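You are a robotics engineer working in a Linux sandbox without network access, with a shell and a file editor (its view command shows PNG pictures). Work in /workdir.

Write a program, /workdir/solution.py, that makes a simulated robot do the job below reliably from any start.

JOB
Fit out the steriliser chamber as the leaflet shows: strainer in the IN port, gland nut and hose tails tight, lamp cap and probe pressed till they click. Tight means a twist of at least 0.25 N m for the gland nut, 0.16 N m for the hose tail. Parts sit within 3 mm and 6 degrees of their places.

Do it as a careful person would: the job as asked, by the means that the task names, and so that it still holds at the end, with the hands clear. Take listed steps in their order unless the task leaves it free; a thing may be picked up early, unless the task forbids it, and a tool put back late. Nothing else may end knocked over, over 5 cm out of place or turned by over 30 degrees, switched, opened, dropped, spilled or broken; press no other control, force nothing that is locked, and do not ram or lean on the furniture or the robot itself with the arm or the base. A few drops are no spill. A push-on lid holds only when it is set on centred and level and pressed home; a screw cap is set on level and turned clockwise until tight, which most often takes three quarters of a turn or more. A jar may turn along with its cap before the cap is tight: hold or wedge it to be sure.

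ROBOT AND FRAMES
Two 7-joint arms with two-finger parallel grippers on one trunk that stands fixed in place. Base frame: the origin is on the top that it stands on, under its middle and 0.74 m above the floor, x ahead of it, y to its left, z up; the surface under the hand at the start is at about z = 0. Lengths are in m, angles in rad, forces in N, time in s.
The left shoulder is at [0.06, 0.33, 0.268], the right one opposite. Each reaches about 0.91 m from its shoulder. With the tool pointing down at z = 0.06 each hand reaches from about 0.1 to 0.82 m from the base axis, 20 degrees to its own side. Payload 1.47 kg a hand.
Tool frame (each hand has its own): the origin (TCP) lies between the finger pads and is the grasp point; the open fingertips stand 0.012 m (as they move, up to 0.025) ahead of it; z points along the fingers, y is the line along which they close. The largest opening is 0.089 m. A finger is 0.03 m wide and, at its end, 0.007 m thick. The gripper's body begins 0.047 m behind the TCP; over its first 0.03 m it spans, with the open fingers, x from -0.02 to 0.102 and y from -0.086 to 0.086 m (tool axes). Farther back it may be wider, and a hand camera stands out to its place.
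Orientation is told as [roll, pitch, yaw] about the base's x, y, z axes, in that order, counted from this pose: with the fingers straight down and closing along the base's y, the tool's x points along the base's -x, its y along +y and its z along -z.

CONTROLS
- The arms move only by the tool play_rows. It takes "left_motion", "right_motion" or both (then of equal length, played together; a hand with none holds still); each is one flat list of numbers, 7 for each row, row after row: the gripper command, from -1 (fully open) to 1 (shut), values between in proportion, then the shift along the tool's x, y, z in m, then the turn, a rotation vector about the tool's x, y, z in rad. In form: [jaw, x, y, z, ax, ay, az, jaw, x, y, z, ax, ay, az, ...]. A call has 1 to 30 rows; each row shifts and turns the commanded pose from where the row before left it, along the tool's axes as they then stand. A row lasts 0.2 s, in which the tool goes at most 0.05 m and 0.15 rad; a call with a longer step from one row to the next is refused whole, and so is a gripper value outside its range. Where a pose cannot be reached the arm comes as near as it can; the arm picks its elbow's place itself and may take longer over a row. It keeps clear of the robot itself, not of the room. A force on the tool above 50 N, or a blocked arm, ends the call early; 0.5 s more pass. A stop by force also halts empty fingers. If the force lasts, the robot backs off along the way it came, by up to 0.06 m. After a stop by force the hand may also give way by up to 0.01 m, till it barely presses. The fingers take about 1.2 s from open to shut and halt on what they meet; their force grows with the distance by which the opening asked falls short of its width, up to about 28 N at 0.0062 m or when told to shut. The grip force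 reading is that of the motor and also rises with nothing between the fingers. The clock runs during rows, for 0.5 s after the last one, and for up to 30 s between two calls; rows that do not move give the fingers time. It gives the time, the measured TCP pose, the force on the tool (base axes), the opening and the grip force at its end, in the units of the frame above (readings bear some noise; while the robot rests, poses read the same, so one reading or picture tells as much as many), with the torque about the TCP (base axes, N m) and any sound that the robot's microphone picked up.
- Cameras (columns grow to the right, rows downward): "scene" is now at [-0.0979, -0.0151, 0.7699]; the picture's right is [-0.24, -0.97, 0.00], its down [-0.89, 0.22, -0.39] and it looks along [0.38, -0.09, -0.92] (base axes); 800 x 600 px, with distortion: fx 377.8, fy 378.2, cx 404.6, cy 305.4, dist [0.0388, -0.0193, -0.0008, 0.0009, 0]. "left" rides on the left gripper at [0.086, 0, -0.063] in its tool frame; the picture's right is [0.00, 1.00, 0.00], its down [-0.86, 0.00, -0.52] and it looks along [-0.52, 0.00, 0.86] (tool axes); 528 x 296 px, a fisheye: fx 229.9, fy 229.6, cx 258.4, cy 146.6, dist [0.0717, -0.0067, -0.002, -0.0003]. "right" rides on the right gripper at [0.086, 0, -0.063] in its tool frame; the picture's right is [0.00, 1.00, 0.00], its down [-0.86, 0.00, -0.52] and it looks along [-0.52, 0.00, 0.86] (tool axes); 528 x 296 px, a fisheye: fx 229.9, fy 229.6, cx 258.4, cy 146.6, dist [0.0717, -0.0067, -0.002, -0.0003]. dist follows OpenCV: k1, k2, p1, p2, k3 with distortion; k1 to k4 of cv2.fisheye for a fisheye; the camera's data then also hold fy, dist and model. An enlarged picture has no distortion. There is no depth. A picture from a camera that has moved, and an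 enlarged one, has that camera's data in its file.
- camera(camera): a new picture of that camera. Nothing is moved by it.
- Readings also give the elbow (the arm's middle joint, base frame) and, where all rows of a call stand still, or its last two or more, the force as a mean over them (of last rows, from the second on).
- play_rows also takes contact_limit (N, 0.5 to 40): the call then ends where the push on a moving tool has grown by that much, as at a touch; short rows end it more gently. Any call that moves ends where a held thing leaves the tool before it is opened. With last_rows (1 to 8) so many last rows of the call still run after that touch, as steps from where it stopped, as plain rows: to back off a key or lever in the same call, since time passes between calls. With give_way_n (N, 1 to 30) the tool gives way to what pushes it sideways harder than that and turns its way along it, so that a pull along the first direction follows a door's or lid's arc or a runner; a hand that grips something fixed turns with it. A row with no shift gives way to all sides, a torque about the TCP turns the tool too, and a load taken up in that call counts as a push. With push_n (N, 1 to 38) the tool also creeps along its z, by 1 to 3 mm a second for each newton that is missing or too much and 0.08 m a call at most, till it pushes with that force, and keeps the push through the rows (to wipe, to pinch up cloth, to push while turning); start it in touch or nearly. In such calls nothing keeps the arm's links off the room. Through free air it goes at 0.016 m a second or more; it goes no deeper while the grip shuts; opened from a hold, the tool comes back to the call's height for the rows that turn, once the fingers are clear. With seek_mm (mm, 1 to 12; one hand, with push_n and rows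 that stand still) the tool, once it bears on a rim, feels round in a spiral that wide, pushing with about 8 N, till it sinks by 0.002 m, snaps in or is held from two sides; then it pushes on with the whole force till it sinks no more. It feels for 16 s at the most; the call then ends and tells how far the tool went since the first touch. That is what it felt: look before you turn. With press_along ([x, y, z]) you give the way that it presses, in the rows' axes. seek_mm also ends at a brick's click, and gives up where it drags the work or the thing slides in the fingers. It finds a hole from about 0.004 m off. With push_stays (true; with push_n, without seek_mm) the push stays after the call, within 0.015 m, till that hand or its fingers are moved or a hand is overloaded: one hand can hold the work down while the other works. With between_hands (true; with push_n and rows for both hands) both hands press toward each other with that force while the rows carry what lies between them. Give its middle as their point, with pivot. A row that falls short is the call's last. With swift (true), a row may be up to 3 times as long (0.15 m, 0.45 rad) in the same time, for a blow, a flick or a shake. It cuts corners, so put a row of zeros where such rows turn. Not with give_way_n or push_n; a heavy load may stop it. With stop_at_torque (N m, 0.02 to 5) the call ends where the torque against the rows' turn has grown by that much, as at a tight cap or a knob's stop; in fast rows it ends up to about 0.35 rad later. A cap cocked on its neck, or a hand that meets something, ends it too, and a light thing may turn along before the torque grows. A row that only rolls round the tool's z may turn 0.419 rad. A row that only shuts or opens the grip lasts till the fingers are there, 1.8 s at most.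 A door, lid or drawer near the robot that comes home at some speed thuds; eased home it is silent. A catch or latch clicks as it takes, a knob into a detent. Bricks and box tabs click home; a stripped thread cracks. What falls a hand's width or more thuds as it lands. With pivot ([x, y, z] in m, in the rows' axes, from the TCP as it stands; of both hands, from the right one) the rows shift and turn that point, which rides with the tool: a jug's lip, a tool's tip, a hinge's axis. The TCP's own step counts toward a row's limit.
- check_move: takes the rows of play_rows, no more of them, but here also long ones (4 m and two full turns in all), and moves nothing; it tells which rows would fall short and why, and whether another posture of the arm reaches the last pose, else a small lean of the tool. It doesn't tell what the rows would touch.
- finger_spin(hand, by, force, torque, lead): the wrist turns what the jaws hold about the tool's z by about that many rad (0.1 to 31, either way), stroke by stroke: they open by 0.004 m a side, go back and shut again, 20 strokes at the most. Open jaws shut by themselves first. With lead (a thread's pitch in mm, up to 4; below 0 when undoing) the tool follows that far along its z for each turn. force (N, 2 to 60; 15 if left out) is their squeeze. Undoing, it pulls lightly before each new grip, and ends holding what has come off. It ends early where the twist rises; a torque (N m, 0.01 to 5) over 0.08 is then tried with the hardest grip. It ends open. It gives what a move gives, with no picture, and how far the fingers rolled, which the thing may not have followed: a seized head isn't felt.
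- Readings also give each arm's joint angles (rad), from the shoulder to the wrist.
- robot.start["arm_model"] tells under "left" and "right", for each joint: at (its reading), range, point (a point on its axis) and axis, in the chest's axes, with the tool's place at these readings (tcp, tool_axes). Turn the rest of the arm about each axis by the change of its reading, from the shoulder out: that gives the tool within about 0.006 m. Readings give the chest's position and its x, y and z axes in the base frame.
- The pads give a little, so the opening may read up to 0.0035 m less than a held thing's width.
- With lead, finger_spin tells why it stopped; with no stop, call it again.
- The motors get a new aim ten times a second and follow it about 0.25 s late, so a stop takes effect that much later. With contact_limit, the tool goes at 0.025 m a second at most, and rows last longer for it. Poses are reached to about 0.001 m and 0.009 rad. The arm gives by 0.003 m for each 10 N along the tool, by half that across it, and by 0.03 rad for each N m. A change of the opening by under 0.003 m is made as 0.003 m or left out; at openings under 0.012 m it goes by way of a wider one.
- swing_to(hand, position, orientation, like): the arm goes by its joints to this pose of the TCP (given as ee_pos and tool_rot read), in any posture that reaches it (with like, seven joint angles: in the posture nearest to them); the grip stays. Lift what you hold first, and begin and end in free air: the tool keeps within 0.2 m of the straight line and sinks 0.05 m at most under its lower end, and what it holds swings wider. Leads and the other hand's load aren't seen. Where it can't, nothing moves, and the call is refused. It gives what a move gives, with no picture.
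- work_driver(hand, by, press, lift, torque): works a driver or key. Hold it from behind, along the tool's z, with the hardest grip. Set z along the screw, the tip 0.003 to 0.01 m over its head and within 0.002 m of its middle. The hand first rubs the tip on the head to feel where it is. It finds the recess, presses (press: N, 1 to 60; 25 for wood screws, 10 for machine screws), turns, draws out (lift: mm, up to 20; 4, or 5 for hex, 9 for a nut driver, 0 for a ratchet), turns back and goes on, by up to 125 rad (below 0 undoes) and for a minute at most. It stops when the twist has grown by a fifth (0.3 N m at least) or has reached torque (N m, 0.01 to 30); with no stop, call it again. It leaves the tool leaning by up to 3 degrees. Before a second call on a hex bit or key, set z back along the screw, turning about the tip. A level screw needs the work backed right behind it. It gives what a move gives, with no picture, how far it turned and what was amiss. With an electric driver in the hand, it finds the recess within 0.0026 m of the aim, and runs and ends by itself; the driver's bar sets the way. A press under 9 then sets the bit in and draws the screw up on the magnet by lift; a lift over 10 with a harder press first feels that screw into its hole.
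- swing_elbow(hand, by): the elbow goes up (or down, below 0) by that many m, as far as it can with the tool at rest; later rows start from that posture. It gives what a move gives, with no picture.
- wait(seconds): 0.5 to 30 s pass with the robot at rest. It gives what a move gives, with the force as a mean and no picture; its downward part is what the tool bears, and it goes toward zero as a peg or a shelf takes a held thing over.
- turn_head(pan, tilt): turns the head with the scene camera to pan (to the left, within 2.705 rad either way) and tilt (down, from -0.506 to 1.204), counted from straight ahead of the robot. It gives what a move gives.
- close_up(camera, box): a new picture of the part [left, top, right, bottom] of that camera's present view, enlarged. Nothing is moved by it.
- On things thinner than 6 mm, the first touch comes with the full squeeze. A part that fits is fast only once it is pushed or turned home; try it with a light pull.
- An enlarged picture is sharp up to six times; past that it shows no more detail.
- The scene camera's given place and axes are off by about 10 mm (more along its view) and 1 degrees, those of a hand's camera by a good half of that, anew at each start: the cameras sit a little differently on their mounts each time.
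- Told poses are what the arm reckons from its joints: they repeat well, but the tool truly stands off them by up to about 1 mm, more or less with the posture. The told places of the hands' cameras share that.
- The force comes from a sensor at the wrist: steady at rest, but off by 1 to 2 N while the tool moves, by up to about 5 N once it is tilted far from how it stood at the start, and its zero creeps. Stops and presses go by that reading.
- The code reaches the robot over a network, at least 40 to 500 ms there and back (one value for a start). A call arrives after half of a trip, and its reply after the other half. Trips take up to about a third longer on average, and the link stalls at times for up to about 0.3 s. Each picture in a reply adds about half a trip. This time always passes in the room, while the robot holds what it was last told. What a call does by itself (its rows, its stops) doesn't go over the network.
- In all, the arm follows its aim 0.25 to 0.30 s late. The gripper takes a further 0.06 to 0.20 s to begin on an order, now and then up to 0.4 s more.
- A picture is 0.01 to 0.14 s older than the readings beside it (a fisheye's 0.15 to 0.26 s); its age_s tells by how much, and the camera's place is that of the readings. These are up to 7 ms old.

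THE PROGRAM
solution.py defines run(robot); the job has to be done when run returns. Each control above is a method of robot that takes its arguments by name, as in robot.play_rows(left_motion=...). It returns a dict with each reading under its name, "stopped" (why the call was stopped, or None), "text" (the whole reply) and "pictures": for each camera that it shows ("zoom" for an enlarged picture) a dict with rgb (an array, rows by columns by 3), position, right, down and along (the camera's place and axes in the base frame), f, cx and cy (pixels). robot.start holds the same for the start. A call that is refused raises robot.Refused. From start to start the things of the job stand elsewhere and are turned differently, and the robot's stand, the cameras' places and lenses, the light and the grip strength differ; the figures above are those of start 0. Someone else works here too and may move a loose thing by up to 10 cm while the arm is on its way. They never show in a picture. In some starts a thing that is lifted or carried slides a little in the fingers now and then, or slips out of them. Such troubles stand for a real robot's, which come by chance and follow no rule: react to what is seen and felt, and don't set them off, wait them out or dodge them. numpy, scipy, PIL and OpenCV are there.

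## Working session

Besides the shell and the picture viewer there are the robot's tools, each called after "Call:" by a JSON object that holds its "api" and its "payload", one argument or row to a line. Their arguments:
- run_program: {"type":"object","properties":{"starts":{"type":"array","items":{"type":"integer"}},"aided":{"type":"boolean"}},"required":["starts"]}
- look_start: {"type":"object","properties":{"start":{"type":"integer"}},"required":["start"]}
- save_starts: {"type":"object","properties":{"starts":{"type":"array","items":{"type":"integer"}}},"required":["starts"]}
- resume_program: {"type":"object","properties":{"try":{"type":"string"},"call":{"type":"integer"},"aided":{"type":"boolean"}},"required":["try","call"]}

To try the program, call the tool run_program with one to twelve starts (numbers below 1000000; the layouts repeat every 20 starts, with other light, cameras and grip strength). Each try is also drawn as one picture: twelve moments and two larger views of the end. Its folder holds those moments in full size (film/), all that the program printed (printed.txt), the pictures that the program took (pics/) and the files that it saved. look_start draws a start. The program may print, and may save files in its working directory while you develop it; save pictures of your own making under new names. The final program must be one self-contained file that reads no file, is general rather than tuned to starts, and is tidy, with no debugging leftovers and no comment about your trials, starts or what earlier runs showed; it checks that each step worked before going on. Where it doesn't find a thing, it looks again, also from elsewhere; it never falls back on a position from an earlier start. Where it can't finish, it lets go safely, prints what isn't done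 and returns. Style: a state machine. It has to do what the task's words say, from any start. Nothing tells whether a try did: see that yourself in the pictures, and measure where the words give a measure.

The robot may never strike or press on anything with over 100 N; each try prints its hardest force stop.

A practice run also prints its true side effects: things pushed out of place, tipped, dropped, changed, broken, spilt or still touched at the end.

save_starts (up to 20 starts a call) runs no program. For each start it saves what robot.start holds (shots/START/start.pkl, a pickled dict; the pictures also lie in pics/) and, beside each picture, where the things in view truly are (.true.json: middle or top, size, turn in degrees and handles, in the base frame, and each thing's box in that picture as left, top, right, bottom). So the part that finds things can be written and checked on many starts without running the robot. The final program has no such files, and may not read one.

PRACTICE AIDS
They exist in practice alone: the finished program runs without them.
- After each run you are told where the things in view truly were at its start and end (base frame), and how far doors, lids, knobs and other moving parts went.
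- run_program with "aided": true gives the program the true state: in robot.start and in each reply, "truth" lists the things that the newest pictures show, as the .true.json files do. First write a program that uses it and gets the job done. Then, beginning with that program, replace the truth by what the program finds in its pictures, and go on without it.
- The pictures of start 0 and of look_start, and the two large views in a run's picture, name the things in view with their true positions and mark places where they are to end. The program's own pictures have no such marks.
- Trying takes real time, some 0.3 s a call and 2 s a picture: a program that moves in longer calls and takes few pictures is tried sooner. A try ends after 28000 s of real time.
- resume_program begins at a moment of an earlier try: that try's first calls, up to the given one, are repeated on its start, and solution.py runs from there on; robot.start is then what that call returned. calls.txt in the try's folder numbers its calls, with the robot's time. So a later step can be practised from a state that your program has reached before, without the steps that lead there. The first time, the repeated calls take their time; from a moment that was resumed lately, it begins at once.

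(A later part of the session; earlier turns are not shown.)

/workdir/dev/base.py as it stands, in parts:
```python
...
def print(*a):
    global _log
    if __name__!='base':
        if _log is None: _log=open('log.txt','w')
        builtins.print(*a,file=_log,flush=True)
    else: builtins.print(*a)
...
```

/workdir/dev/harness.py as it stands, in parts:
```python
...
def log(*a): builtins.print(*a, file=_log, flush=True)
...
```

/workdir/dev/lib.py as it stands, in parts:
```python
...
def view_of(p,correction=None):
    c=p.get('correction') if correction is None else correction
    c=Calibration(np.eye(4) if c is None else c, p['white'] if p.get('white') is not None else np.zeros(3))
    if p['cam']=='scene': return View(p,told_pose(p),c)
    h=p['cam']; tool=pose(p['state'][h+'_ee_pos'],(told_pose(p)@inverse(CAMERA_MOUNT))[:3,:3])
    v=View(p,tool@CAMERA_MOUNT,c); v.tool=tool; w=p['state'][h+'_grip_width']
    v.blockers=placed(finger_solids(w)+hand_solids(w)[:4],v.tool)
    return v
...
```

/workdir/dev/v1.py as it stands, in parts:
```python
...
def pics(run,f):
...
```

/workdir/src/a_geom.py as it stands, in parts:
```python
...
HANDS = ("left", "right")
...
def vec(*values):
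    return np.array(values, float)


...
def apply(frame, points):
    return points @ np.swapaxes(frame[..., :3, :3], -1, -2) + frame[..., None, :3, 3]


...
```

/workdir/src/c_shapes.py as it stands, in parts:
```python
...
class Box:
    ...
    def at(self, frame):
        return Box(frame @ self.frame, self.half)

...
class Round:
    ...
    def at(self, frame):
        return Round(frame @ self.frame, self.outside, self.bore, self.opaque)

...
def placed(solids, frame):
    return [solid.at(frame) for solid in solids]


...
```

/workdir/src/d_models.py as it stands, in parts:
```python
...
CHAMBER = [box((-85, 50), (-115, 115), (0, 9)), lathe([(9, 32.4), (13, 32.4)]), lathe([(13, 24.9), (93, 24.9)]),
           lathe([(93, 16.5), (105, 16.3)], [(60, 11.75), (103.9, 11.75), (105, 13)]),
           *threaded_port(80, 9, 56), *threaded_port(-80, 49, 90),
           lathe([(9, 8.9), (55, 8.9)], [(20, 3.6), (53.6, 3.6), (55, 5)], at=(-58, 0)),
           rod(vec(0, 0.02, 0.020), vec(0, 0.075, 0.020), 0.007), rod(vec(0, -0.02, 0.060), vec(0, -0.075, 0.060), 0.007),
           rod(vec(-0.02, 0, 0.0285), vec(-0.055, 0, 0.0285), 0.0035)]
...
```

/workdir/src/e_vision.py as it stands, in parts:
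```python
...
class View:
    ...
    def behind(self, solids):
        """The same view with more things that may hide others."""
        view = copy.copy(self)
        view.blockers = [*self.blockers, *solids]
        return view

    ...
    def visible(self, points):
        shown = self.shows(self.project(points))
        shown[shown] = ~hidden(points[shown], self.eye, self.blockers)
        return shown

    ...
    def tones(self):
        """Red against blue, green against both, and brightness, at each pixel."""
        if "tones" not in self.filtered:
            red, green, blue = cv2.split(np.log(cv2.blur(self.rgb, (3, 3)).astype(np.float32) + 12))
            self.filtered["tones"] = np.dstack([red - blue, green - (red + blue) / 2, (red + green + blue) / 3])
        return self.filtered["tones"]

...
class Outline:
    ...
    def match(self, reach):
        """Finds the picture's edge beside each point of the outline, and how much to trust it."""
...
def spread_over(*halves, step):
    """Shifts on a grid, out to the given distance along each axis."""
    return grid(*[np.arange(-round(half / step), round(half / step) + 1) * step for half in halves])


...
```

```bash
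cd /workdir; cat src/h_plan.py; cat dev/inj.py
```

```text
# ---------------------------------------------------------------- choosing grips

SPINS = np.arange(24) * np.pi / 12
LEANING_TILTS = (0, -0.2, -0.35, -0.5, -0.62, 0.2, 0.35, 0.5)
TURNING_TILTS = (-1.02, 1.02, 0.56, -0.56, 0.72, -0.72, 1.12)
ACROSS_TILTS = tuple(side * (LEVEL + lean) for lean in (0, -0.25, 0.25, -0.5, 0.5) for side in (1, -1))


def grasp_frame(kind, frame, tilt, past_axis):
    """The tool's pose in the frame of a part that rests like the given one, leaning from its axis by the tilt.

    On a lying part, the deeper corner of the pads reaches so far past its axis."""
    rotation, tip = tool_rotation(0, tilt), fingertip(kind.width)
    if past_axis:
        point = vec(0, 0, tip - (past_axis - 0.0152 * abs(math.cos(tilt))) / abs(math.sin(tilt)))
        along = np.linspace(-0.03, 0.03, 121)
        on_pad = point + along[:, None] * rotation[2]
        touching = (np.abs(on_pad[:, 0]) < 0.014) & (on_pad[:, 2] < tip)
        height = np.mean(kind.zone) - along[touching].mean()
    else:
        point = vec(-(0.012 if kind is SEAL else 0.008) * np.clip(tilt / 0.3, -1, 1), 0, tip)
        height = kind.tip if frame[2, 2] > 0 else kind.height - kind.zone[1] + 0.004
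    if abs(tilt) < 1.3:
        corners = (np.array([[-0.0152, 0, tip], [0.0152, 0, tip]]) - point) @ rotation[2]
        height = max(height, 0.002 - corners.min())
    grasp = pose(UP * height - rotation @ point, rotation)
    return pose(UP * kind.height, FINGERS_DOWN) @ grasp if frame[2, 2] < -0.7 else grasp


def grips_on(frames, grasp):
    """The tool's poses for a grasp on a part at each of the frames, turned about the part's axis."""
    if abs(frames[0, 2, 2]) > 0.7:
        spins = SPINS
    else:
        spins = vec(0, -0.25, 0.25) + (0 if grasp[0, 2] < 0 else np.pi)
    return (frames[:, None] @ pose(np.zeros(3), about_z(spins)) @ grasp).reshape(-1, 4, 4)


def grips_by_ends(part):
    """The tool's poses with the two ends of a lying part between the pads."""
    kind = part.kind
    under = vec(*part.middle[:2], kind.lowest(part.frame) + min(0.004, kind.radius - 0.004))
    yaws = attitude(part.frame)[1] + np.add.outer([-LEVEL, LEVEL], [0, -0.2, 0.2]).ravel()
    return np.array([pose(under + UP * 0.0152 * abs(tilt), tool_rotation(yaw, tilt)) @ pose([aside, 0, -fingertip(kind.height)])
                     for yaw, tilt, aside in grid(yaws, [0, -0.1, 0.1], np.linspace(-0.006, 0.006, 7))])


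def grips_anywhere(part, tilt):
    """The tool's poses with some bit of a lying part's length between the pads."""
    kind = part.kind
    grasps = np.array([grasp_frame(kind, part.frame, tilt, depth) for depth in {min(kind.radius - 0.0015, 0.01), 0.0045}])
    changes = [pose(UP * slide, about_z(spin + np.pi * (tilt < 0)))
               for slide, spin in grid(np.arange(-8, 6) * 0.004, [0, -0.15, 0.15, -0.3, 0.3, -0.5, 0.5])]
    grasps = (np.array(changes)[:, None] @ grasps).reshape(-1, 4, 4)
    waist = apply(inverse(grasps), kind.waist)
    bite = ((np.abs(waist[..., 0]) < 0.013) & (waist[..., 2] < fingertip(kind.width) - 0.001)).sum(1)
    return part.frame @ grasps[bite >= 6]


def pushes_on(part, way):
    """The tool's poses with the lowest edge of the shut fingertips just behind a part that is to go that way, or in its hole."""
    kind, floor = part.kind, part.kind.lowest(part.frame)
    rotations = np.array([tool_rotation(yaw, tilt) for yaw, tilt in grid(SPINS[::2], [0, 0.35, -0.35, -0.6, 0.7, 0.9, 1.1])])
    tips = hand_cloud(0)[0] @ rotations.transpose(0, 2, 1)
    edges = np.array([points[points[:, 2] < points[:, 2].min() + 0.001].mean(0) for points in tips])
    low, high = (pose(vec(*part.middle[:2], height) - edges, rotations) for height in (floor + 0.002, 2 * part.middle[2] - floor - 0.004))
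    tools = np.vstack([low, high])
    for _ in range(20):
        touching = nearest(apply(tools, hand_cloud(0)[0]), placed(kind.solids, part.frame)) < 0.002
        tools[touching, :3, 3] -= 0.003 * way
    in_hole = (np.abs(rotations[:, 2, 2]) < 0.9) & (kind in (SEAL, NUT)) & (abs(part.frame[2, 2]) > 0.7)
    return np.vstack([tools[~touching], shifted(high[in_hole], -0.003 * way + UP * 0.001)])


@dataclass
class Reach:
    """A pose to work at, and the pose and posture above it that it is reached from."""
    cost: float
    tool: np.ndarray
    above: np.ndarray
    joints: np.ndarray


@dataclass
class Target:
    """Poses that a part may be put at, from how far above, and whether they lie in the chamber."""
    frames: np.ndarray
    rise: float
    fits: bool = False


@dataclass
class Plan:
    """How a part is to be moved: gripped and put at a target, or else shoved."""
    cost: float
    arm: Arm
    opening: float
    take: Reach
    grasp: np.ndarray = None
    put: Reach = None
    target: Target = None
    shove: np.ndarray = None


class Planner:
    def __init__(self, world):
        self.world = world
        self.shunned = []       # (arm, pose, extra cost) where something went wrong

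    def obstacles(self, arm, without):
        other = self.world.rig.other(arm)
        return self.world.things(without) + self.world.arm_solids(other, self.world.parking(other)[1])

    def best(self, arm, tools, opening, rise=None, without=None, after=None):
        """The cheapest of the poses, or None; it is reached from so far above, or else along the fingers."""
        if not len(tools):
            return None
        solids = self.obstacles(arm, without)
        ways = UP * 0.015 - 0.06 * tools[:, :3, 2] if rise is None else np.tile(UP * rise, (len(tools), 1))
        low, margin = arm.chain.solve(tools)
        high, high_margin = arm.chain.solve(shifted(tools, ways), low)
        margin = np.minimum(margin, high_margin)
        costs = np.where(margin > 0.03, 3 * np.maximum(0.4 - margin, 0), np.inf) + length(tools[:, :3, 3] - arm.chain.shoulder)
        costs += 0.12 * np.abs(high - (arm.joints if after is None else after)).max(1)
        for who, frame, extra in self.shunned:
            if who is arm:
                near = length(tools[:, :3, 3] - frame[:3, 3]) < 0.03
                costs[near & (length(rotvec_of(tools[:, :3, :3] @ frame[:3, :3].T)) < 0.4)] += extra
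        for share in (0, 0.4, 1):
            good = np.isfinite(costs)
            if not good.any():
                return None
            tips, rest, links = self.world.clearance(arm, shifted(tools, ways * share)[good],
                                                     (low + share * (high - low))[good], opening, solids)
            crowded = 100 * np.maximum(0.008 - tips, 0) + 60 * np.maximum(0.02 - rest, 0) + 20 * np.maximum(0.03 - links, 0)
            costs[good] += np.where((tips > 0.0008) & (rest > 0.004) & (links > 0), crowded / (1 + 3 * share), np.inf)
        i = costs.argmin()
        return Reach(costs[i], tools[i], shifted(tools[i], ways[i]), high[i]) if np.isfinite(costs[i]) else None

    @staticmethod
    def lift_for(part):
        """A part that stands in a hole has to come straight up."""
        return 0.075 if part.upright and part.frame[2, 3] > 0.003 else None

    def takes(self, part, tilts, frames=None):
        """Ways to take the part where it is, or at one of the frames: (extra cost, arm, grasp, opening, reach)."""
        kind, frames = part.kind, part.frame[None] if frames is None else frames
        deep = None if abs(frames[0, 2, 2]) > 0.7 else min(kind.radius - 0.002, 0.013)
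        choices = [(deep, 0.02, 0), (deep, 0.008, 0.6)] + ([(0.0055, 0.02, 1), (0.0055, 0.008, 1.6)] if deep else [])
        for arm in self.world.rig.arms:
            for rank, tilt in enumerate(tilts):
                for past_axis, play, worry in choices:
                    grasp = grasp_frame(kind, frames[0], tilt, past_axis)
                    take = self.best(arm, grips_on(frames, grasp), kind.width + play, self.lift_for(part), part)
                    if take:
                        yield worry + 0.1 * rank, arm, grasp, kind.width + play, take
                        break

    def tight_takes(self, part):
        """Less sure ways to take a lying part, for where it has little room round it."""
        kind, found = part.kind, []
        choices = [(grips_anywhere(part, side * (LEVEL + lean)), kind.width + 0.007)
                   for lean in np.arange(-4, 5) * 0.25 for side in (1, -1)]
        if kind.height < 0.06:
            choices.append((grips_by_ends(part), kind.height + 0.012))
        for arm in self.world.rig.arms:
            for tools, opening in choices:
                tools = tools[self.world.room_for_hand(tools, opening, self.world.things(part)).min(0) > 0.0008]
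                if take := self.best(arm, tools, opening, None, part):
                    found.append((2, arm, inverse(part.frame) @ take.tool, opening, take))
        return sorted(found, key=lambda way: way[-1].cost)[:6]

    def put(self, arm, part, grasp, target, after=None):
        return self.best(arm, grips_on(target.frames, grasp), part.kind.span(grasp) + 0.008, target.rise, part, after)

    def transfer(self, part, target, takes):
        """The best plan to put the part at the target after one of the takes, or None."""
        plans = []
        for worry, arm, grasp, opening, take in takes:
            put = self.put(arm, part, grasp, target, take.joints)
            if put:
                plans.append(Plan(worry + take.cost + put.cost, arm, opening, take, grasp, put, target))
        for plan in sorted(plans, key=lambda plan: plan.cost):
            arm, over_part = plan.arm, (plan.take.above, plan.take.joints)
            solids, load = self.obstacles(arm, part), load_cloud(part.kind, inverse(plan.grasp))
            span = part.kind.span(plan.grasp)
            if (self.world.route(arm, self.world.parking(arm), over_part, plan.opening, solids)
                    and self.world.route(arm, over_part, (plan.put.above, plan.put.joints), span, solids, load)):
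                return plan
        return None

    def free_spots(self, part, count):
        """Open places on the table, those near the part first."""
        spots = grid(np.arange(0.14, 0.5, 0.02), np.arange(-0.56, 0.44, 0.02), [0.0])
        spots = spots[np.min([length(spots[:, :2] - arm.chain.shoulder[:2]) for arm in self.world.rig.arms], 0) > 0.25]
        room = np.min([solid.distance(spots + UP * z) for solid in self.world.things(part) for z in (0.01, 0.08)], 0)
        if len(self.world.foreign):
            room = np.minimum(room, 0.02 + KDTree(self.world.foreign).query(spots)[0])
        room -= max(part.kind.height / 2 - 0.025, 0)
        costs = length(spots - part.middle) + 6 * np.maximum(0.12 - room, 0) + np.where(room < 0.05, np.inf, 0)
        chosen = []
        while len(chosen) < count and np.isfinite(costs.min()):
            chosen.append(spots[costs.argmin()])
            costs[length(spots - chosen[-1]) < 0.07] = np.inf
        return chosen

    def fitting(self, part, step):
        """Straight into the chamber; a leaning hand may have to let a long part slide the last of its way."""
        if part.inverted or (part.kind.stands and not part.upright):
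            return None
        tilts = TURNING_TILTS if not part.upright else (0,) if part.kind.stands else LEANING_TILTS
        for short in (0, 0.012) if step.entry - step.deep > 0.05 else (0,):
            seat = self.world.chamber @ pose([*step.place, step.deep + short])
            plan = self.transfer(part, Target(seat[None], step.entry - seat[2, 3] + 0.014, True), self.takes(part, tilts))
            if plan:
                return plan
        return None

    def standing_up(self, part):
        """Upright onto an open place."""
        spots = self.free_spots(part, 3) if part.kind.stands and not part.inverted else []
        tilts = LEANING_TILTS if part.upright else TURNING_TILTS
        return spots and self.transfer(part, Target(pose(spots), 0.05), self.takes(part, tilts))

    def laying_out(self, part):
        """Lying onto an open place, turned so that a leaning hand can take it; a part on its head may have to go as it is."""
        goals, spots = [], [] if part.upright else self.free_spots(part, 3)
        for spot in spots:
            frames = np.array([part.kind.resting(spot, LEVEL, bearing) for bearing in SPINS[::2]])
            goals += [part.kind.settled(take.tool @ inverse(grasp))
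                      for worry, _, grasp, _, take in self.takes(part, TURNING_TILTS[:2], frames) if worry + take.cost < 1.6]
        if not goals:
            return None
        target = Target(np.array(goals), 0.05)
        if part.inverted:
            aside = Target(np.array([part.kind.resting(spot, np.pi) for spot in spots]), 0.05)
            return (self.transfer(part, target, self.takes(part, TURNING_TILTS))
                    or self.transfer(part, aside, self.takes(part, LEANING_TILTS)))
        return self.transfer(part, target, self.takes(part, ACROSS_TILTS)) or self.transfer(part, target, self.tight_takes(part))

    def shoves(self, part):
        """Straight ways along which the part can slide to a more open place, the best first."""
        world, body, options = self.world, load_cloud(part.kind, part.frame), []
        solids, plate = world.things(part), CHAMBER[0].at(world.chamber)

        def room(place):
            above = place * [1, 1, 0] + np.outer([0.035, 0.1], UP)
            return min((solid.distance(above) - [0, 0.03]).min() for solid in solids)
        for bearing in SPINS:
            shoves = [about_z(bearing)[:, 0] * far for far in (0.02, 0.035, 0.05, 0.07)]
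            gains = [(room(part.middle + shove) - room(part.middle) - 0.1 * length(shove), shove) for shove in shoves
                     if abs((np.abs(plate.local(part.middle + shove)) - plate.half)[:2].max()) > 0.012
                     and nearest(body + np.linspace(0, shove, 8)[:, None] + UP * 0.001, solids).min() > -0.002]
            options += [option for option in gains if option[0] > 0.003]
        return [shove for _, shove in sorted(options, key=lambda option: -option[0])]

    def shoving(self, part):
        """Out into the open with the shut fingertips, for a part that cannot be gripped where it is."""
        solids = self.world.things(part)
        for shove in self.shoves(part):
            tools = pushes_on(part, unit(shove))
            for share in (0, 1, 0.3, 0.6):
                tips, rest = self.world.room_for_hand(shifted(tools, shove * share), 0.0, solids)
                tools = tools[(tips > 0.0008) & (rest > 0.004)]
            plans = [Plan(reach.cost, arm, 0.0, reach, shove=shove) for arm in self.world.rig.arms
                     if (reach := self.best(arm, tools, 0.0, None, part))]
            if plans:
                return min(plans, key=lambda plan: plan.cost)
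        return None

    def plan(self, part, step=None):
        """Into the chamber if that is easily done and a step is given, else first to a better place."""
        best, limit = None, np.inf
        ways = [lambda: step and self.fitting(part, step), lambda: self.standing_up(part), lambda: self.laying_out(part)]
        for way in ways:
            plan = way()
            if plan and plan.cost < limit:
                best, limit = plan, plan.cost - 1.2
            if best and (best.cost < 3 or part.moves > 1):
                break
        return best or (None if part.in_block else self.shoving(part))

    def hemmed_in(self, part):
        """Whether the parts that go in before this one would leave no easy way to take it."""
        first = [step.kind for step in STEPS].index(part.kind)
        built = [solid for step in STEPS[:first] for solid in placed(step.kind.solids, seat_of(step, self.world.chamber))]
        scenery, self.world.scenery = self.world.scenery, self.world.scenery + built
        try:
            tilts = LEANING_TILTS if part.upright else TURNING_TILTS + ACROSS_TILTS
            return not any(worry + take.cost < 3 for worry, _, _, _, take in self.takes(part, tilts))
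        finally:
            self.world.scenery = scenery

INJECT = {5: [0, 8], 6: [1, 6], 8: [2, 5], 11: [3, 7], 12: [4, 5], 14: [1, 4, 8], 15: [2, 6], 16: [0, 3]}
D['limit'] = 7500
STARTS = {0: [0.3622, 0.1498, 0.36, 0.3654, -0.1412, 0.3273], 1: [0.3583, 0.1584, 0.3432, 0.3693, -0.1307, 0.3025], 2: [0.4183, 0.1983, 0.3106, 0.3828, -0.0828, 0.356], 3: [0.3503, 0.1751, 0.387, 0.3702, -0.1272, 0.3781], 4: [0.3829, 0.0824, 0.3886, 0.3792, -0.2661, 0.3159], 5: [0.3875, 0.0576, 0.3259, 0.1286, -0.725, 0.3253], 6: [0.3385, 0.1965, 0.3597, 0.3753, -0.1127, 0.3387], 7: [0.3717, 0.1226, 0.3084, 0.3596, -0.1551, 0.3559], 8: [0.3719, 0.1221, 0.3242, 0.3546, -0.1659, 0.3792], 9: [0.3198, 0.0271, 0.3724, 0.243, -0.6857, 0.2844], 10: [0.3601, 0.3749, 0.3182, 0.3902, 0.0317, 0.3108], 11: [0.3253, 0.2181, 0.3664, 0.3844, -0.0792, 0.2961], 12: [0.3902, 0.0326, 0.2984, 0.3524, -0.2992, 0.3547], 13: [0.3499, 0.1756, 0.3251, 0.3742, -0.1147, 0.353], 14: [0.5043, 0.3956, 0.3055, 0.3845, -0.0735, 0.2828], 15: [0.3188, 0.2274, 0.3851, 0.3839, -0.0781, 0.3703], 16: [0.3918, 0.2464, 0.3602, 0.3846, -0.0732, 0.3734], 17: [0.3828, 0.0825, 0.3859, 0.3794, -0.2643, 0.2888], 18: [0.3523, 0.3001, 0.3316, 0.379, -0.0992, 0.3136], 19: [0.3191, -0.0292, 0.3709, 0.4354, -0.4769, 0.3051]}
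def run(robot):
    now = vec(*robot.start['left_ee_pos'], *robot.start['right_ee_pos'])
    D['start'] = min(STARTS, key=lambda s: length(now - STARTS[s])); log('START', D['start'])
    Job(robot).run()
_carry = Hands.carry
def carry(self, arm, reach):
    job = D['job']; todo = INJECT.get(D['start'], [])
    if job.index in todo and job.moving is job.part and job.plan.target.fits and reach is job.plan.put:
        todo.remove(job.index)
        rng = np.random.default_rng(D['start'] * 10 + job.index)
        self.world.travel(arm, reach.above, reach.joints)
        for _ in range(30):
            way = (job.plan.take.tool - reach.above)[:3, 3] * [1, 1, 0]
            tool = shifted(reach.above, unit(way) * rng.uniform(0.04, 0.12) + vec(*rng.normal(0, 0.015, 2), 0.015))
            r = self.planner.best(arm, tool[None], arm.opening + 0.03, 0.0, arm.part)
            if r and nearest(apply(tool, load_cloud(arm.part.kind, arm.hold))[None], self.world.things(arm.part))[0] > 0.004: break
        try: self.world.travel(arm, r.tool, r.joints)
        except Exception as e: log('INJECT travel', e)
        log('INJECT', arm.part.kind.name, mm((arm.tool @ arm.hold)[:3, 3]))
        old = arm.opening; arm.grip(old + 0.025); arm.grip(old)
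    return _carry(self, arm, reach)
Hands.carry = carry
```

```bash
cd /workdir; cat dev/harness.py; cat dev/lib.py dev/ed.py dev/v1.py; cat lg.sh st.sh; nproc; free -g
```

```text
# ================================================================ DEV HARNESS
import resource, os, sys, time, pickle, builtins, traceback, json as _json
np.set_printoptions(precision=4, suppress=True, linewidth=200)
exec(open('/workdir/dev/truthw.py').read(), globals())
_log = open('log.txt', 'w'); _pics = open('pics.pkl', 'wb')
D = dict(n=0, pic=0, truth=[], tag='', t0=time.time())
def log(*a): builtins.print(*a, file=_log, flush=True)
def mm(v): return np.round(np.asarray(v) * 1e3, 1)
_call = Rig.call
def call(self, control, **k):
    if not D.get('began'): D['began'] = D['t0'] = time.time()
    if time.time() - D['t0'] > D.get('limit', 6000) and self.deadline < np.inf: self.deadline = 0
    if time.time() - D['t0'] > D.get('limit', 6000) + 400: raise SystemError('real time')
    try: r = _call(self, control, **k)
    except Exception as e:
        log('  #', D['n'], control, 'REFUSED', e); raise
    D['n'] += 1
    if 'heard' in r['text']: log('HEARD', repr(r.get('heard')), self.clicks)
    if r.get('truth') and control in ('camera', 'close_up'): D['truth'] = r['truth']
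    h = k.get('hand') or ('left' if 'left_motion' in k else 'right' if 'right_motion' in k else None)
    extra = [l for l in r['text'].split('\n') if not l.startswith(('left_', 'right_', 'chest', 'head', 'time'))]
    extra = ' | '.join(extra).replace("; the commanded pose now lies on the row's line, as far along as the tool got", '').replace('the force on the tool changed by as much as was asked', 'TOUCH')
    opts = {a: b for a, b in k.items() if not a.endswith('motion') and a not in ('hand', 'position', 'orientation', 'like')}
    if h and control != 'check_move':
        rows = np.reshape(k.get(h + '_motion', []), (-1, 7))
        log('  #', D['n'], r.get('time'), control[:5], h[0], (len(rows), mm(rows[:, 1:4].sum(0)).tolist(), rows[:, 4:].sum(0).round(2).tolist()) if len(rows) else '', opts or '',
            'p', mm(r[h + '_ee_pos']).tolist(), r[h + '_tool_rot'], 'F', r[h + '_contact_force'], 'T', r[h + '_wrist_torque'], 'w', r[h + '_grip_width'], r[h + '_finger_force'], extra)
    elif control not in ('wait', 'close_up', 'camera'): log('  #', D['n'], control, opts or '', extra[:200])
    if control in ('camera', 'close_up'):
        p = dict(next(iter(r['pictures'].values()))); p['jpg'] = cv2.imencode('.png', p.pop('rgb'))[1]
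        arm = {a.hand: a for a in self.arms}.get(k['camera'])
        w = D.get('world')
        p.update(cam=k['camera'], tag=D['tag'] + ':' + '>'.join(f.name for f in traceback.extract_stack()[-6:-2] if f.name not in('look','picture','wrapped')), truth=r.get('truth'), n=D['n'],
                 state={a: b for a, b in self.readings.items() if a not in ('pictures', 'text', 'truth', 'arm_model')},
                 correction=(arm or self).calibration.correction, white=(arm or self).calibration.white, chamber=arm and arm.chamber, hold=arm and arm.part and arm.hold, held=arm and arm.part and arm.part.kind.name,
                 parts=w and [(q.kind.name, q.frame, q.fitted) for q in w.parts], block=w and w.block)
        pickle.dump(p, _pics); _pics.flush(); log('  # pic', D['pic'], 'call', D['n'], p['tag']); D['pic'] += 1
    return r
Rig.call = call
def traced(cls, name, after=None):
    f = getattr(cls, name)
    def wrapped(*a, **k):
        t = time.process_time(); out = f(*a, **k)
        if after: after(out, *a, **k)
        return out
    setattr(cls, name, wrapped)
def true_of(part):
    c = [t for t in D['truth'] if t['name'] == part.kind.name]
    return min(c, key=lambda t: length(vec(*t['centre']) - part.middle)) if c else None
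_rec = recognise
def recognise(*a):
    s = _rec(*a); D['last'] = s.score; return s
def tinfo(t): return t and (t['tilt'], t['foot_top_z'])
def _loc(out, eyes, arm, part, *a, **k):
    t = true_of(part)
    log('LOCATE', part.kind.name, out, round(D['last'], 2), mm(part.middle), 'err', t and mm(part.middle - t['centre']), tinfo(t), np.degrees(attitude(part.frame)).round())
traced(Eyes, 'locate', _loc)
traced(Eyes, 'calibrate', lambda out, eyes, arm: log('CAL', arm.hand, round(out, 2), mm(arm.calibration.correction[:3, 3]), rotvec_of(arm.calibration.correction[:3, :3]), mm(arm.chamber[:3, 3]), round(yaw_of(arm.chamber), 4), arm.calibration.white.round(2)))
def _meas(out, eyes, arm, step):
    f = arm.tool @ arm.hold; t = true_of(Part(arm.part.kind, f))
    log('MEASURE', step.kind.name, round(D['share'], 2), 'mouth-nom', mm(out - apply(arm.chamber, vec(*step.place, step.entry)[None])[0]), 'foot-mouth', mm(f[:3, 3] - out), 'axis', f[:2, 2].round(3),
        'est-true', t and (mm(Part(arm.part.kind, f).middle - t['centre']), t['tilt']))
traced(Eyes, 'measure', _meas)
def _insp(out, eyes, arm, step):
    t = true_of(Part(step.kind, seat_of(step, arm.chamber)))
    log('INSPECT', step.kind.name, round(D['share'], 2), round(D['tint'], 2), out is not None and (mm((out - seat_of(step, arm.chamber))[:3, 3]), np.degrees(attitude(out)).round()), 'true', t and (t['centre'], round(1e3 * (t['centre'][2] - step.kind.height / 2 - step.home), 1), t['tilt']))
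traced(Eyes, 'inspect', _insp)
traced(Hands, 'screw', lambda *a: log('SCREWED', a[3].name, np.round(D['turned'], 2)))
for _n in ('click_home', 'nudge_down'): traced(Hands, _n, lambda *a: log('PRESSED', a[0], a[3].name, mm(D['pressed'][0]), D['pressed'][1]))
traced(Hands, 'ease_on', lambda *a: log('EASED', mm(D['pressed'][0])))
traced(Hands, 'insert', lambda out, h, arm, step, deep: log('INSERTED', step.name, mm((arm.tool @ arm.hold)[:3, 3] - out * [1, 1, 0])))
traced(Planner, 'plan', lambda p, planner, part, step=None: log('PLAN', part.kind.name, *(('SHOVE', p.arm.hand, mm(p.shove), mm(p.take.tool[:3, 3]), p.take.tool[:3, 2].round(2)) if p and p.shove is not None else (p.arm.hand, 'tilt', round(math.atan2(p.grasp[2, 0], -p.grasp[2, 2]), 2), 'cost', round(p.cost, 1), 'fits', p.target.fits, 'take', mm(p.take.tool[:3, 3]), 'put', mm(p.put.tool[:3, 3])) if p else ['NONE'])))
_assign = Scout.assign
def assign(sightings, parts):
    c = _assign(sightings, parts); D['chosen'] = c
    log('ASSIGN', ' '.join(f"{p.kind.name.split()[-1]}:" + (f"{c[p].score:.2f}@{c[p].middle[0]*1e3:.0f},{c[p].middle[1]*1e3:.0f}" if p in c else '--') for p in parts)); return c
Scout.assign = staticmethod(assign)
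traced(Scout, 'find_boxes', lambda o, s, v: log('BOXES', s.world.block is not None and (mm(s.world.block[:2, 3]), round(math.degrees(yaw_of(s.world.block)))), [mm(b.frame[:2, 3]) for b in s.world.scenery], 'leaflet', mm(s.world.leaflet[:2, 3]), 'chamber', mm(s.world.chamber[:2, 3])))
def print(*a): log('PRINT', *a); builtins.print(*a)
def _state(name):
    f = getattr(Job, name)
    def wrapped(job):
        D['world'] = job.world; D['job'] = job; D['tag'] = name if job.index is None else job.part.kind.name.split()[-1]
        if name in ('choose', 'check', 'screw', 'press', 'insert', 'find_parts', 'take'): checkpoint(job, name)
        log('STATE', name, D['tag'], 'call', D['n'], 'time', job.rig.readings.get('time'), 'real', round(time.time() - D['t0']), 'cpu', round(time.process_time()), 'MB', resource.getrusage(0).ru_maxrss // 1024)
        return f(job)
    setattr(Job, name, wrapped)
for _s in State:
    if _s is not State.DONE: _state(_s.name.lower())
class _P(pickle.Pickler):
    def persistent_id(s, o):
        if o is D['job'].rig.robot: return 'robot'
        if isinstance(o, Kind): return 'k' + o.name
        if isinstance(o, type) and globals().get(o.__name__) is o: return 'c' + o.__name__
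class _U(pickle.Unpickler):
    def persistent_load(s, i): return s.robot if i == 'robot' else KINDS[i[1:]] if i[0] == 'k' else globals()[i[1:]]
def checkpoint(job, name):
    rig = job.rig; keep = rig.readings, rig.overview, [a.lens for a in rig.arms]
    small = lambda p: p and {**p, 'rgb': np.broadcast_to(np.uint8(0), p['rgb'].shape).shape}
    rig.readings = {k: v for k, v in rig.readings.items() if k not in ('pictures', 'truth')}; rig.overview = small(rig.overview)
    for a in rig.arms: a.lens = small(a.lens)
    with open(f'cp_{D["n"]}_{name}.pkl', 'wb') as f: _P(f).dump(job)
    rig.readings, rig.overview = keep[:2]
    for a, l in zip(rig.arms, keep[2]): a.lens = l
def restore(robot, path):
    u = _U(open(path, 'rb')); u.robot = robot; job = u.load(); D['n'] = int(path.split('cp_')[1].split('_')[0])
    for p in [job.rig.overview] + [a.lens for a in job.rig.arms]: p['rgb'] = np.zeros(p['rgb'], np.uint8)
    job.rig.__dict__.setdefault('deadline', 3000.); job.rig.settled = False; D['job'] = job; D['world'] = job.world
    return job
import glob,sys,os,pickle,time
_src=''.join(open(f).read() for f in sorted(glob.glob('/workdir/src/[a-y]_*.py')))
exec(compile(_src,'SRC','exec'),globals())
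sys.path.insert(0,'/workdir/dev')
from mont import mont
D={}
np.set_printoptions(precision=4,suppress=True,linewidth=200)
def overlay(view,items,k=1.0,crop=None,gamma=1.0,spacing=0.0015):
    im=(255*(view.rgb/255.)**gamma).astype(np.uint8); o=np.zeros(2)
    if crop is not None:
        c=[int(max(0,x)) for x in crop]; im=im[c[1]:c[3],c[0]:c[2]]; o=np.array(c[:2])
    im=cv2.resize(im,None,fx=k,fy=k,interpolation=cv2.INTER_CUBIC)
    for n,(solids,frame) in enumerate(items):
        ol=Outline(view,solids,inverse(view.frame)@frame,spacing)
        for u in (ol.pixels-o+0.5)*k-0.5: cv2.circle(im,(int(u[0]*16),int(u[1]*16)),10,[(255,0,255),(0,255,0),(255,255,0)][n%3],-1,cv2.LINE_AA,4)
    return im
def rpy2R(r): return Rotation.from_euler('xyz',r).as_matrix()@FINGERS_DOWN
def sharp(view,solids,frame,spacing=0.001):
    ol=Outline(view,solids,inverse(view.frame)@frame,spacing)
    if len(ol.points)<2: return 0,0
    t=sample(view.tensor(),ol.pixels[None])[0]; al=(t[:,1:]*ol.doubled).sum(1)
    return (np.maximum(t[:,0]+al,0)**0.25*np.clip(al/(t[:,0]+1),0,1)).sum(),len(t)
def scan(build,D,keys,sight,span=1.5,step=0.25,verbose=True):
    # sight: list of (view, frame); build(D)-> solids
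    for k in keys:
        base=build(D); mod=build({**D,k:D[k]+0.3})
        sig=lambda s: np.r_[s.frame.ravel(),s.half,*( [s.outside.ravel(),s.bore.ravel()] if isinstance(s,Round) else [])]
        idx=[i for i,(a,b) in enumerate(zip(base,mod)) if np.abs(sig(a)-sig(b)).max()>1e-7]
        vals=D[k]+np.arange(-span,span+1e-6,step); sc=[]
        for v in vals:
            S=build({**D,k:v}); tot=n=0
            for view,F in sight:
                old=view.blockers; view.blockers=old+placed([s for i,s in enumerate(S) if i not in idx],F)
                a,b=sharp(view,[S[i] for i in idx],F); tot+=a; n+=b; view.blockers=old
            sc.append(tot/max(n,1))
        sc=np.array(sc); i=sc.argmax(); best=vals[i]
        if 0<i<len(sc)-1: best+=step*0.5*(sc[i-1]-sc[i+1])/(sc[i-1]-2*sc[i]+sc[i+1])
        if verbose: print(k,round(D[k],2),'->',round(best,2),'contrast',round(sc.max()/np.median(sc),3),flush=True)
        D[k]=round(float(best),2)
    return D
exec(open('/workdir/dev/truthw.py').read(),globals())
def load(run):
    out=[]
    with open(f'/workdir/runs/{run}/pics.pkl','rb') as f:
        while True:
            try: p=pickle.load(f)
            except EOFError: break
            if isinstance(p,list): return p
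            p['rgb']=cv2.imdecode(p.pop('jpg'),1); out.append(p)
    return out
def view_of(p,correction=None):
    c=p.get('correction') if correction is None else correction
    c=Calibration(np.eye(4) if c is None else c, p['white'] if p.get('white') is not None else np.zeros(3))
    if p['cam']=='scene': return View(p,told_pose(p),c)
    h=p['cam']; tool=pose(p['state'][h+'_ee_pos'],(told_pose(p)@inverse(CAMERA_MOUNT))[:3,:3])
    v=View(p,tool@CAMERA_MOUNT,c); v.tool=tool; w=p['state'][h+'_grip_width']
    v.blockers=placed(finger_solids(w)+hand_solids(w)[:4],v.tool)
    return v
def recal(P):
    SP=vec(.02,.02,.2,.005,.005,.008,.01,.01,.01)
    for h in HANDS:
        cal=[p for p in P if p['cam']==h and 'calibrate' in p['tag']]; rest=[p for p in P if p['cam']==h and 'calibrate' not in p['tag']]
        if not rest: continue
        c=rest[0]['correction']; ch=rest[0]['chamber']; x=np.r_[ch[:2,3],0,c[:3,3],rotvec_of(c[:3,:3])]; pr=np.r_[x[:3],np.zeros(6)]; S=[]
        for k,p in enumerate(cal):
            v=view_of(p,c); w=p['state'][h+'_grip_width']
            if k%2: v.blockers=v.blockers[6:]; S.append((v,finger_solids(w),lambda x:inverse(CAMERA_MOUNT@nudge(x[3:]))))
            else: S.append((v,CHAMBER,lambda x,t=v.told:inverse(t@nudge(x[3:]))@standing(x)))
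        x,s=refine(S,x,SP,[0.003,0.002,0.001,0.0008],prior=pr)
        for p in rest: p['correction']=nudge(x[3:]); p['chamber']=standing(x)
    return P
def crop_overlay(v,kind,F,k=2,extra=0.012,spacing=0.002):
    pts=axis_points(kind,F); u=v.project(pts).mean(0); r=(kind.height/2+extra)*v.focal[0]/length(pts.mean(0)-v.eye)
    return overlay(v,[(kind.solids,F)],400/(2*r),[u[0]-r,u[1]-r,u[0]+r,u[1]+r],0.6,spacing)
def job_at(path):
    class U(pickle.Unpickler):
        def persistent_load(s, i): return None if i == 'robot' else KINDS[i[1:]] if i[0] == 'k' else globals()[i[1:]]
        def find_class(s, m, n): return globals()[n] if m.startswith('<run') else super().find_class(m, n)
    return U(open('/workdir/runs/' + path, 'rb')).load()
def mm(v): return np.round(np.asarray(v) * 1e3, 1)
import os
def sub(path, old, new, count=1):
    s=open(os.path.join('/workdir',path)).read(); assert old in s, (path, old[:60]); open(os.path.join('/workdir',path),'w').write(s.replace(old,new,count))
def between(path, a, b, new):
    s=open(os.path.join('/workdir',path)).read(); i=s.index(a); j=s.index(b,i) if b else len(s); open(os.path.join('/workdir',path),'w').write(s[:i]+new+s[j:])
from lib import *
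def pics(run,f):
    out=[]
    with open(f'/workdir/runs/{run}/pics.pkl','rb') as fh:
        i=0
        while True:
            try: p=pickle.load(fh)
            except EOFError: break
            p['i']=i; i+=1
            if f(p): p['rgb']=cv2.imdecode(p.pop('jpg'),1); out.append(p)
    return out
if __name__=='__main__':
    P=pics(sys.argv[1],lambda p:eval(sys.argv[2]))
    print([(p['i'],p['n'],p['tag']) for p in P])
    S=int(os.environ.get('S',330)); C=int(os.environ.get('C',4))
    ims=[cv2.resize(p['rgb'],(S,S),interpolation=cv2.INTER_AREA) for p in P][:int(os.environ.get('N',8))]
    while len(ims)%C: ims.append(ims[0]*0)
    cv2.imwrite('m.png',np.vstack([np.hstack(ims[i:i+C]) for i in range(0,len(ims),C)])[...,::-1])
#!/bin/bash
# lg.sh run from-pattern [n]
sed -n "/$2/,\$p" /workdir/runs/$1/log.txt | grep -v "# pic\|check_move" | sed -e "s/\(left\|right\) joints allow a turn about the tool's z of: \[[^]]*\]//" -e 's/play_ //' -e "s/'contact_limit'/cl/" -e 's/array//g' -e 's/, /,/g' -e 's/  */ /g' | cut -c1-${4:-300} | head -${3:-60}
#!/bin/bash
# st.sh run [from-pattern] [grep] : terse state lines
cd /workdir
for r in runs/$1*; do echo "== $r"; sed -n "/${2:-.}/,\$p" $r/log.txt | grep -v "^  #" | grep "${3:-.}" | sed -e 's/array//g' -e 's/np.float64//g' -e 's/  */ /g' -e 's/, /,/g' -e 's/\[ /[/g' -e 's/ \]/]/g' | cut -c1-${W:-170} | awk '!(/^ASSIGN/ && a){print} {a=/^ASSIGN/}' | head -${N:-200}; done
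2
               total        used        free      shared  buff/cache   available
Mem:               3           0           3           0           0           3
Swap:              0           0           0
```

```bash
cd /workdir; python3 - <<'E'
import glob,re,collections
for f in sorted(glob.glob('runs/03[0-2]_*/log.txt')):
    out=collections.OrderedDict()
    for l in open(f):
        m=re.match(r'INSPECT (.*?) (-?[\d.]+) (-?[\d.]+) (False|\(array)(.*)',l)
        if m:
            t=re.search(r'true \(\[(.*?)\], (?:np.float64\()?(-?[\d.]+)',m[5])
            out.setdefault(m[1].split()[-1],[]).append(f"{m[2][1:]}/{m[3].lstrip('0')}"+('F' if m[4]=='False' else '')+('' if t and abs(float(t[2]))<15 else '!'))
    print(f.split('/')[1],' '.join(k+':'+','.join(v[:4]) for k,v in out.items()))
E
grep -h "^CAL" runs/03[0-2]_*/log.txt | awk '{print $2,$(NF-2),$(NF-1),$NF}' | tr '\n' ';'
```

```text
030_start0 tail:.53/.61,.47/.94 probe:.45/.94!,.61/.92,.62/.93,.61/.92
031_start10 sleeve:.61/.97 seal:.65/.95,.7/.94,.64/.69 nut:.59/.98 lamp:.61/.12 cap:.67/.63,.61/.62 strainer:.68/.79 tail:.53/.88,.55/.98 probe:.71/.92,.72/.73
031_start11 
031_start13 
031_start19 sleeve:.57/.86 seal:.72/.94,.67/1.0,.72/.83,.7/.69 nut:.6/.2 lamp:.36/.06F,.22/.14F,.18/.14F
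031_start4 sleeve:.5/.97 seal:.59/.92,.59/.67 nut:.48/1.0 lamp:.42/.08 cap:.58/.63,.57/.6 strainer:.68/.82 tail:.51/.86,.48/.86 probe:.71/.85,.0/.0F,.78/.94
031_start5 
031_start6 
031_start7 sleeve:.65/.98 seal:.7/.87,.62/.61 nut:.47/.75 lamp:.77/.13 cap:.65/.48,.69/.55
031_start8 
031_start9 
032_start11 sleeve:.59/1.0 seal:.67/.89,.65/.89,.67/.67 nut:.61/.82
032_start12 sleeve:.41/.98 seal:.62/1.0,.67/.69 nut:.56/.99 lamp:.67/.16 cap:.67/.58,.64/.57 strainer:.62/.85 tail:.54/.86,.51/.85 probe:.51/.96,.7/.94
032_start13 sleeve:.47/.8 seal:.59/.94,.61/.67 nut:.55/1.0 lamp:.59/.12 cap:.7/.62,.72/.6 strainer:.66/.83 tail:.45/.8,.49/.81 probe:.68/.92,.0/.0F,.76/.94
032_start14 sleeve:.56/.98 seal:.63/.95,.57/.67 nut:.61/.92,.47/.21 lamp:.61/.1 cap:.53/.12,.62/.1 strainer:.62/.31
032_start15 sleeve:.48/.98 seal:.64/1.0,.6/.64
032_start16 sleeve:.25/.97F,.57/.98 seal:.63/.9,.63/.67 nut:.59/.58 lamp:.43/.22,.39/.28 cap:.65/.62,.61/.61 strainer:.63/.85 tail:.53/.83,.48/.93 probe:.55/.92,.0/.0F,.7/.91
032_start5 sleeve:.36/1.0 seal:.7/.69 nut:.59/1.0 lamp:.68/.11 cap:.74/.59,.72/.57 strainer:.71/.86 tail:.57/.87,.53/.93 probe:.6/1.0,.73/.91
032_start6 sleeve:.57/1.0 seal:.46/.0!,.28/.0F!,.46/.0!,.28/.0F!
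032_start8 sleeve:.51/1.0 seal:.66/1.0,.64/.94,.64/.96,.24/.17F
032_start9 sleeve:.53/.91 seal:.65/.94,.62/.94,.6/.94,.68/.92 nut:.6/.98 lamp:.41/.21,.62/.17 cap:.56/.63,.76/.63 strainer:.75/.87 tail:.58/.6,.57/.78 probe:.65/.93,.66/.0
left [-0. 0.03 5.51];right [0.06 0.03 5.52];left [0.03 0. 5.57];right [0.05 0.02 5.57];left [0.05 0.01 5.56];right [0.02 0.01 5.42];left [0.09 0.02 5.51];right [0.03 0.02 5.49];left [0.17 0.01 5.46];right [0.13 0.02 5.47];left [0.08 0.03 5.47];right [0.07 0.01 5.39];left [0.11 0.02 5.48];right [0.04 0.02 5.34];left [0.04 0.02 5.46];right [0.02 0.01 5.58];left 0.01 5.4 ];right 0. -0. 5.58];left [0. 0. 5.59];right [0.04 0.02 5.55];left [0.11 0. 5.49];right [0.03 0.02 5.57];left [0.08 0.03 5.45];right [0.14 0.02 5.35];left [0.05 0.01 5.56];right [0.02 0.01 5.42];left [0.05 0.02 5.43];right [0. 0. 5.58];left [0.02 0.01 5.57];right 0.01 5.5 ];left [0.12 0.01 5.52];right [0.11 0. 5.35];left [0.08 0.03 5.47];right [0.07 0.01 5.39];left [0.11 0.02 5.48];right [0.04 0.02 5.34];left 0.01 5.4 ];right 0. -0.01 5.58];left [0. 0. 5.59];right [0.04 0.02 5.55];
```

```bash
cd /workdir; ls -la runs/*/pics.pkl | awk '$5>5e6{print $5/1e6,$9}'; ls runs/032_start14 | head; ls runs/032_start14/pics | wc -l; ls runs/032_start14/pics | head -20; df -h /workdir | tail -1; ls shots | head -30 | tr '\n' ' '
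```

```text
27.9406 runs/003_start0/pics.pkl
8.39762 runs/005_start0/pics.pkl
5.04976 runs/009_start0/pics.pkl
21.8148 runs/010_start0/pics.pkl
21.8148 runs/010_start2/pics.pkl
21.8112 runs/010_start3/pics.pkl
21.8114 runs/010_start4/pics.pkl
23.2634 runs/010_start6/pics.pkl
21.8149 runs/010_start7/pics.pkl
21.8104 runs/010_start9/pics.pkl
7.07776 runs/012_start0/pics.pkl
5.71096 runs/012_start2/pics.pkl
6.2262 runs/012_start3/pics.pkl
28.258 runs/013_start0/pics.pkl
28.438 runs/013_start1/pics.pkl
26.8246 runs/013_start3/pics.pkl
25.3882 runs/013_start5/pics.pkl
28.1463 runs/013_start6/pics.pkl
29.634 runs/013_start7/pics.pkl
10.6485 runs/021_start0/pics.pkl
10.1907 runs/021_start1/pics.pkl
10.714 runs/021_start2/pics.pkl
10.2475 runs/021_start3/pics.pkl
10.212 runs/021_start4/pics.pkl
9.41524 runs/021_start5/pics.pkl
9.86336 runs/021_start6/pics.pkl
9.66491 runs/021_start7/pics.pkl
11.0314 runs/021_start8/pics.pkl
10.1073 runs/021_start9/pics.pkl
8.72173 runs/023_start0/pics.pkl
14.514 runs/024_start0/pics.pkl
5.0413 runs/025_start0/pics.pkl
31.5167 runs/028_start0/pics.pkl
21.2772 runs/028_start1/pics.pkl
31.851 runs/028_start2/pics.pkl
20.511 runs/028_start3/pics.pkl
6.56133 runs/030_start0/pics.pkl
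24.6115 runs/031_start10/pics.pkl
11.9475 runs/031_start11/pics.pkl
12.7933 runs/031_start13/pics.pkl
24.7226 runs/031_start4/pics.pkl
10.8926 runs/031_start5/pics.pkl
11.4175 runs/031_start6/pics.pkl
12.9267 runs/031_start8/pics.pkl
12.071 runs/031_start9/pics.pkl
39.7404 runs/032_start12/pics.pkl
36.09 runs/032_start13/pics.pkl
31.6397 runs/032_start15/pics.pkl
35.3558 runs/032_start5/pics.pkl
27.7973 runs/032_start6/pics.pkl
22.8375 runs/032_start8/pics.pkl
39.3069 runs/032_start9/pics.pkl
13.1162 runs/034_start8/pics.pkl
5.73994 runs/035_start8/pics.pkl
23.2556 runs/040_start8/pics.pkl
20.6105 runs/043_start8/pics.pkl
calls.txt
cp_1012_choose.pkl
cp_1012_take.pkl
cp_1021_find_parts.pkl
cp_104_find_parts.pkl
cp_1054_choose.pkl
cp_1054_take.pkl
cp_1061_find_parts.pkl
cp_137_choose.pkl
cp_137_take.pkl
0
/dev/vda        252G  3.0G   79G   4% /
0 1 10 11 12 13 14 15 16 17 18 19 2 3 4 5 6 7 8 9 ls: cannot access 'runs/032_start14/pics': No such file or directory
ls: cannot access 'runs/032_start14/pics': No such file or directory
```

```bash
cd /workdir/dev; cat > w1.py <<'E'
from v1 import *
ims=[]
for run in ['031_start4','031_start10','032_start5','032_start6','032_start8','032_start9','032_start12','032_start13','032_start15','031_start11']:
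    P=pics(run,lambda p:p['cam']!='scene' and ('calibrate' in p['tag'] or 'overview' in p['tag']))
    for h in HANDS:
        cal=[p for p in P if p['cam']==h and 'calibrate' in p['tag']][:4]; rest=[p for p in P if p['cam']==h and 'overview' in p['tag']]
        if not rest: continue
        ch=rest[0]['chamber']; s=''
        for p in cal[0],cal[2]:
            v=view_of(p,rest[0]['correction'])
            pts=apply(ch,spread_over(0.06,0.105,0,step=0.003)+vec(-0.0175,0,0.009)); pts=pts[v.behind(placed(CHAMBER[1:],ch)).visible(pts)]
            t=v.at(v.tones(),pts); rgb=v.at(v.rgb.astype(np.float32),pts); ok=rgb.max(1)<245
            s+=f" | plate {np.median(t,0).round(2)} unsat {ok.mean():.2f} {np.median(t[ok],0).round(2) if ok.any() else ''}"
        pts=apply(ch,np.array([[.11*math.cos(a)-.017,.15*math.sin(a),0] for a in np.arange(0,6.3,.05)])*[1.15,1.1,1]); pts=pts[v.behind(placed(CHAMBER,ch)).visible(pts)]
        print(run[-7:],h[0],s,'mat',np.median(v.at(v.tones(),pts),0).round(2))
        if run in('032_start8','032_start9','032_start5','032_start15'): ims.append(cv2.resize(v.rgb,(300,240),interpolation=cv2.INTER_AREA))
cv2.imwrite('m.png',np.vstack([np.hstack(ims[i:i+4]) for i in (0,4)])[...,::-1])
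E
python3 w1.py 2>&1 | sed 's/  */ /g'
```

```text
_start4 l | plate [0.14 0.01 5.51] unsat 0.36 [0.17 0.01 5.29] | plate [0.17 0.01 5.46] unsat 0.51 [0.18 0.01 5.4 ] mat [-0.19 -0. 4.75]
_start4 r | plate [0.13 0.02 5.4 ] unsat 0.99 [0.13 0.02 5.4 ] | plate [0.13 0.02 5.47] unsat 0.72 [0.13 0.02 5.43] mat [-0.21 0. 4.78]
start10 l | plate [-0. 0.02 5.56] unsat 0.37 [0.01 0.03 5.29] | plate [-0. 0.03 5.51] unsat 0.59 [0.01 0.03 5.47] mat [-0.35 0.02 4.84]
start10 r | plate [0.07 0.03 5.51] unsat 0.60 [0.09 0.03 5.45] | plate [0.06 0.03 5.52] unsat 0.70 [0.07 0.03 5.46] mat [-0.24 0.02 4.86]
_start5 l | plate [0.07 0.03 5.54] unsat 0.42 [0.09 0.03 5.41] | plate [0.07 0.03 5.47] unsat 0.79 [0.08 0.03 5.44] mat [-0.27 0.03 4.76]
_start5 r | plate [0.07 0.01 5.41] unsat 1.00 [0.07 0.01 5.41] | plate [0.07 0.01 5.38] unsat 1.00 [0.07 0.01 5.38] mat [-0.26 0. 4.73]
_start6 l | plate [0.07 0.02 5.55] unsat 0.33 [0.12 0.02 5.3 ] | plate [0.11 0.02 5.47] unsat 0.62 [0.12 0.02 5.43] mat [-0.24 0.01 4.79]
_start6 r | plate [0.04 0.02 5.31] unsat 1.00 [0.04 0.02 5.31] | plate [0.04 0.02 5.34] unsat 1.00 [0.04 0.02 5.34] mat [-0.3 0.01 4.68]
_start8 l | plate [0.04 0.01 5.4 ] unsat 1.00 [0.04 0.01 5.4 ] | plate [0.04 0.01 5.4 ] unsat 1.00 [0.04 0.01 5.4 ] mat [-0.32 0.01 4.71]
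_start8 r | plate [ 0.01 -0.01 5.54] unsat 0.48 [ 0.02 -0.01 5.42] | plate [ 0. -0. 5.58] unsat 0.36 [ 0.03 -0.01 5.29] mat [-0.31 -0.02 4.96]
_start9 l | plate [0.05 0.01 5.57] unsat 0.25 [0.13 0.01 5.29] | plate [0. 0. 5.59] unsat 0.13 [0.13 0.01 5.34] mat [-0.23 0.01 4.99]
_start9 r | plate [0.01 0.01 5.58] unsat 0.26 [0.08 0.02 5.29] | plate [0.04 0.02 5.55] unsat 0.39 [0.08 0.02 5.31] mat [-0.27 0.01 4.94]
start12 l | plate [0.07 0.03 5.48] unsat 0.85 [0.08 0.03 5.46] | plate [0.08 0.03 5.45] unsat 0.85 [0.09 0.03 5.43] mat [-0.27 0.03 4.76]
start12 r | plate [0.12 0.02 5.47] unsat 0.72 [0.14 0.02 5.43] | plate [0.14 0.02 5.35] unsat 1.00 [0.14 0.02 5.35] mat [-0.19 0.01 4.7 ]
start13 l | plate [0.01 0.01 5.58] unsat 0.27 [0.09 0.01 5.28] | plate [0.05 0.01 5.56] unsat 0.25 [0.09 0.01 5.34] mat [-0.26 0. 4.84]
start13 r | plate [0.03 0.01 5.38] unsat 1.00 [0.03 0.01 5.38] | plate [0.02 0.01 5.42] unsat 1.00 [0.02 0.01 5.42] mat [-0.28 0.01 4.77]
start15 l | plate [0.04 0.01 5.48] unsat 0.94 [0.04 0.01 5.47] | plate [0.02 0.01 5.57] unsat 0.25 [0.06 0.02 5.35] mat [-0.3 0.01 4.91]
start15 r | plate [0.04 0.01 5.56] unsat 0.27 [0.1 0.01 5.26] | plate [0.08 0.01 5.5 ] unsat 0.65 [0.09 0.01 5.42] mat [-0.23 -0. 4.81]
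start11 l | plate [0.04 0.01 5.57] unsat 0.27 [0.12 0.01 5.28] | plate [0.03 0. 5.57] unsat 0.18 [0.12 0. 5.34] mat [-0.24 -0.01 4.87]
start11 r | plate [0.06 0.02 5.48] unsat 0.98 [0.06 0.02 5.48] | plate [0.05 0.02 5.57] unsat 0.32 [0.1 0.02 5.27] mat [-0.24 0.01 4.94]
```

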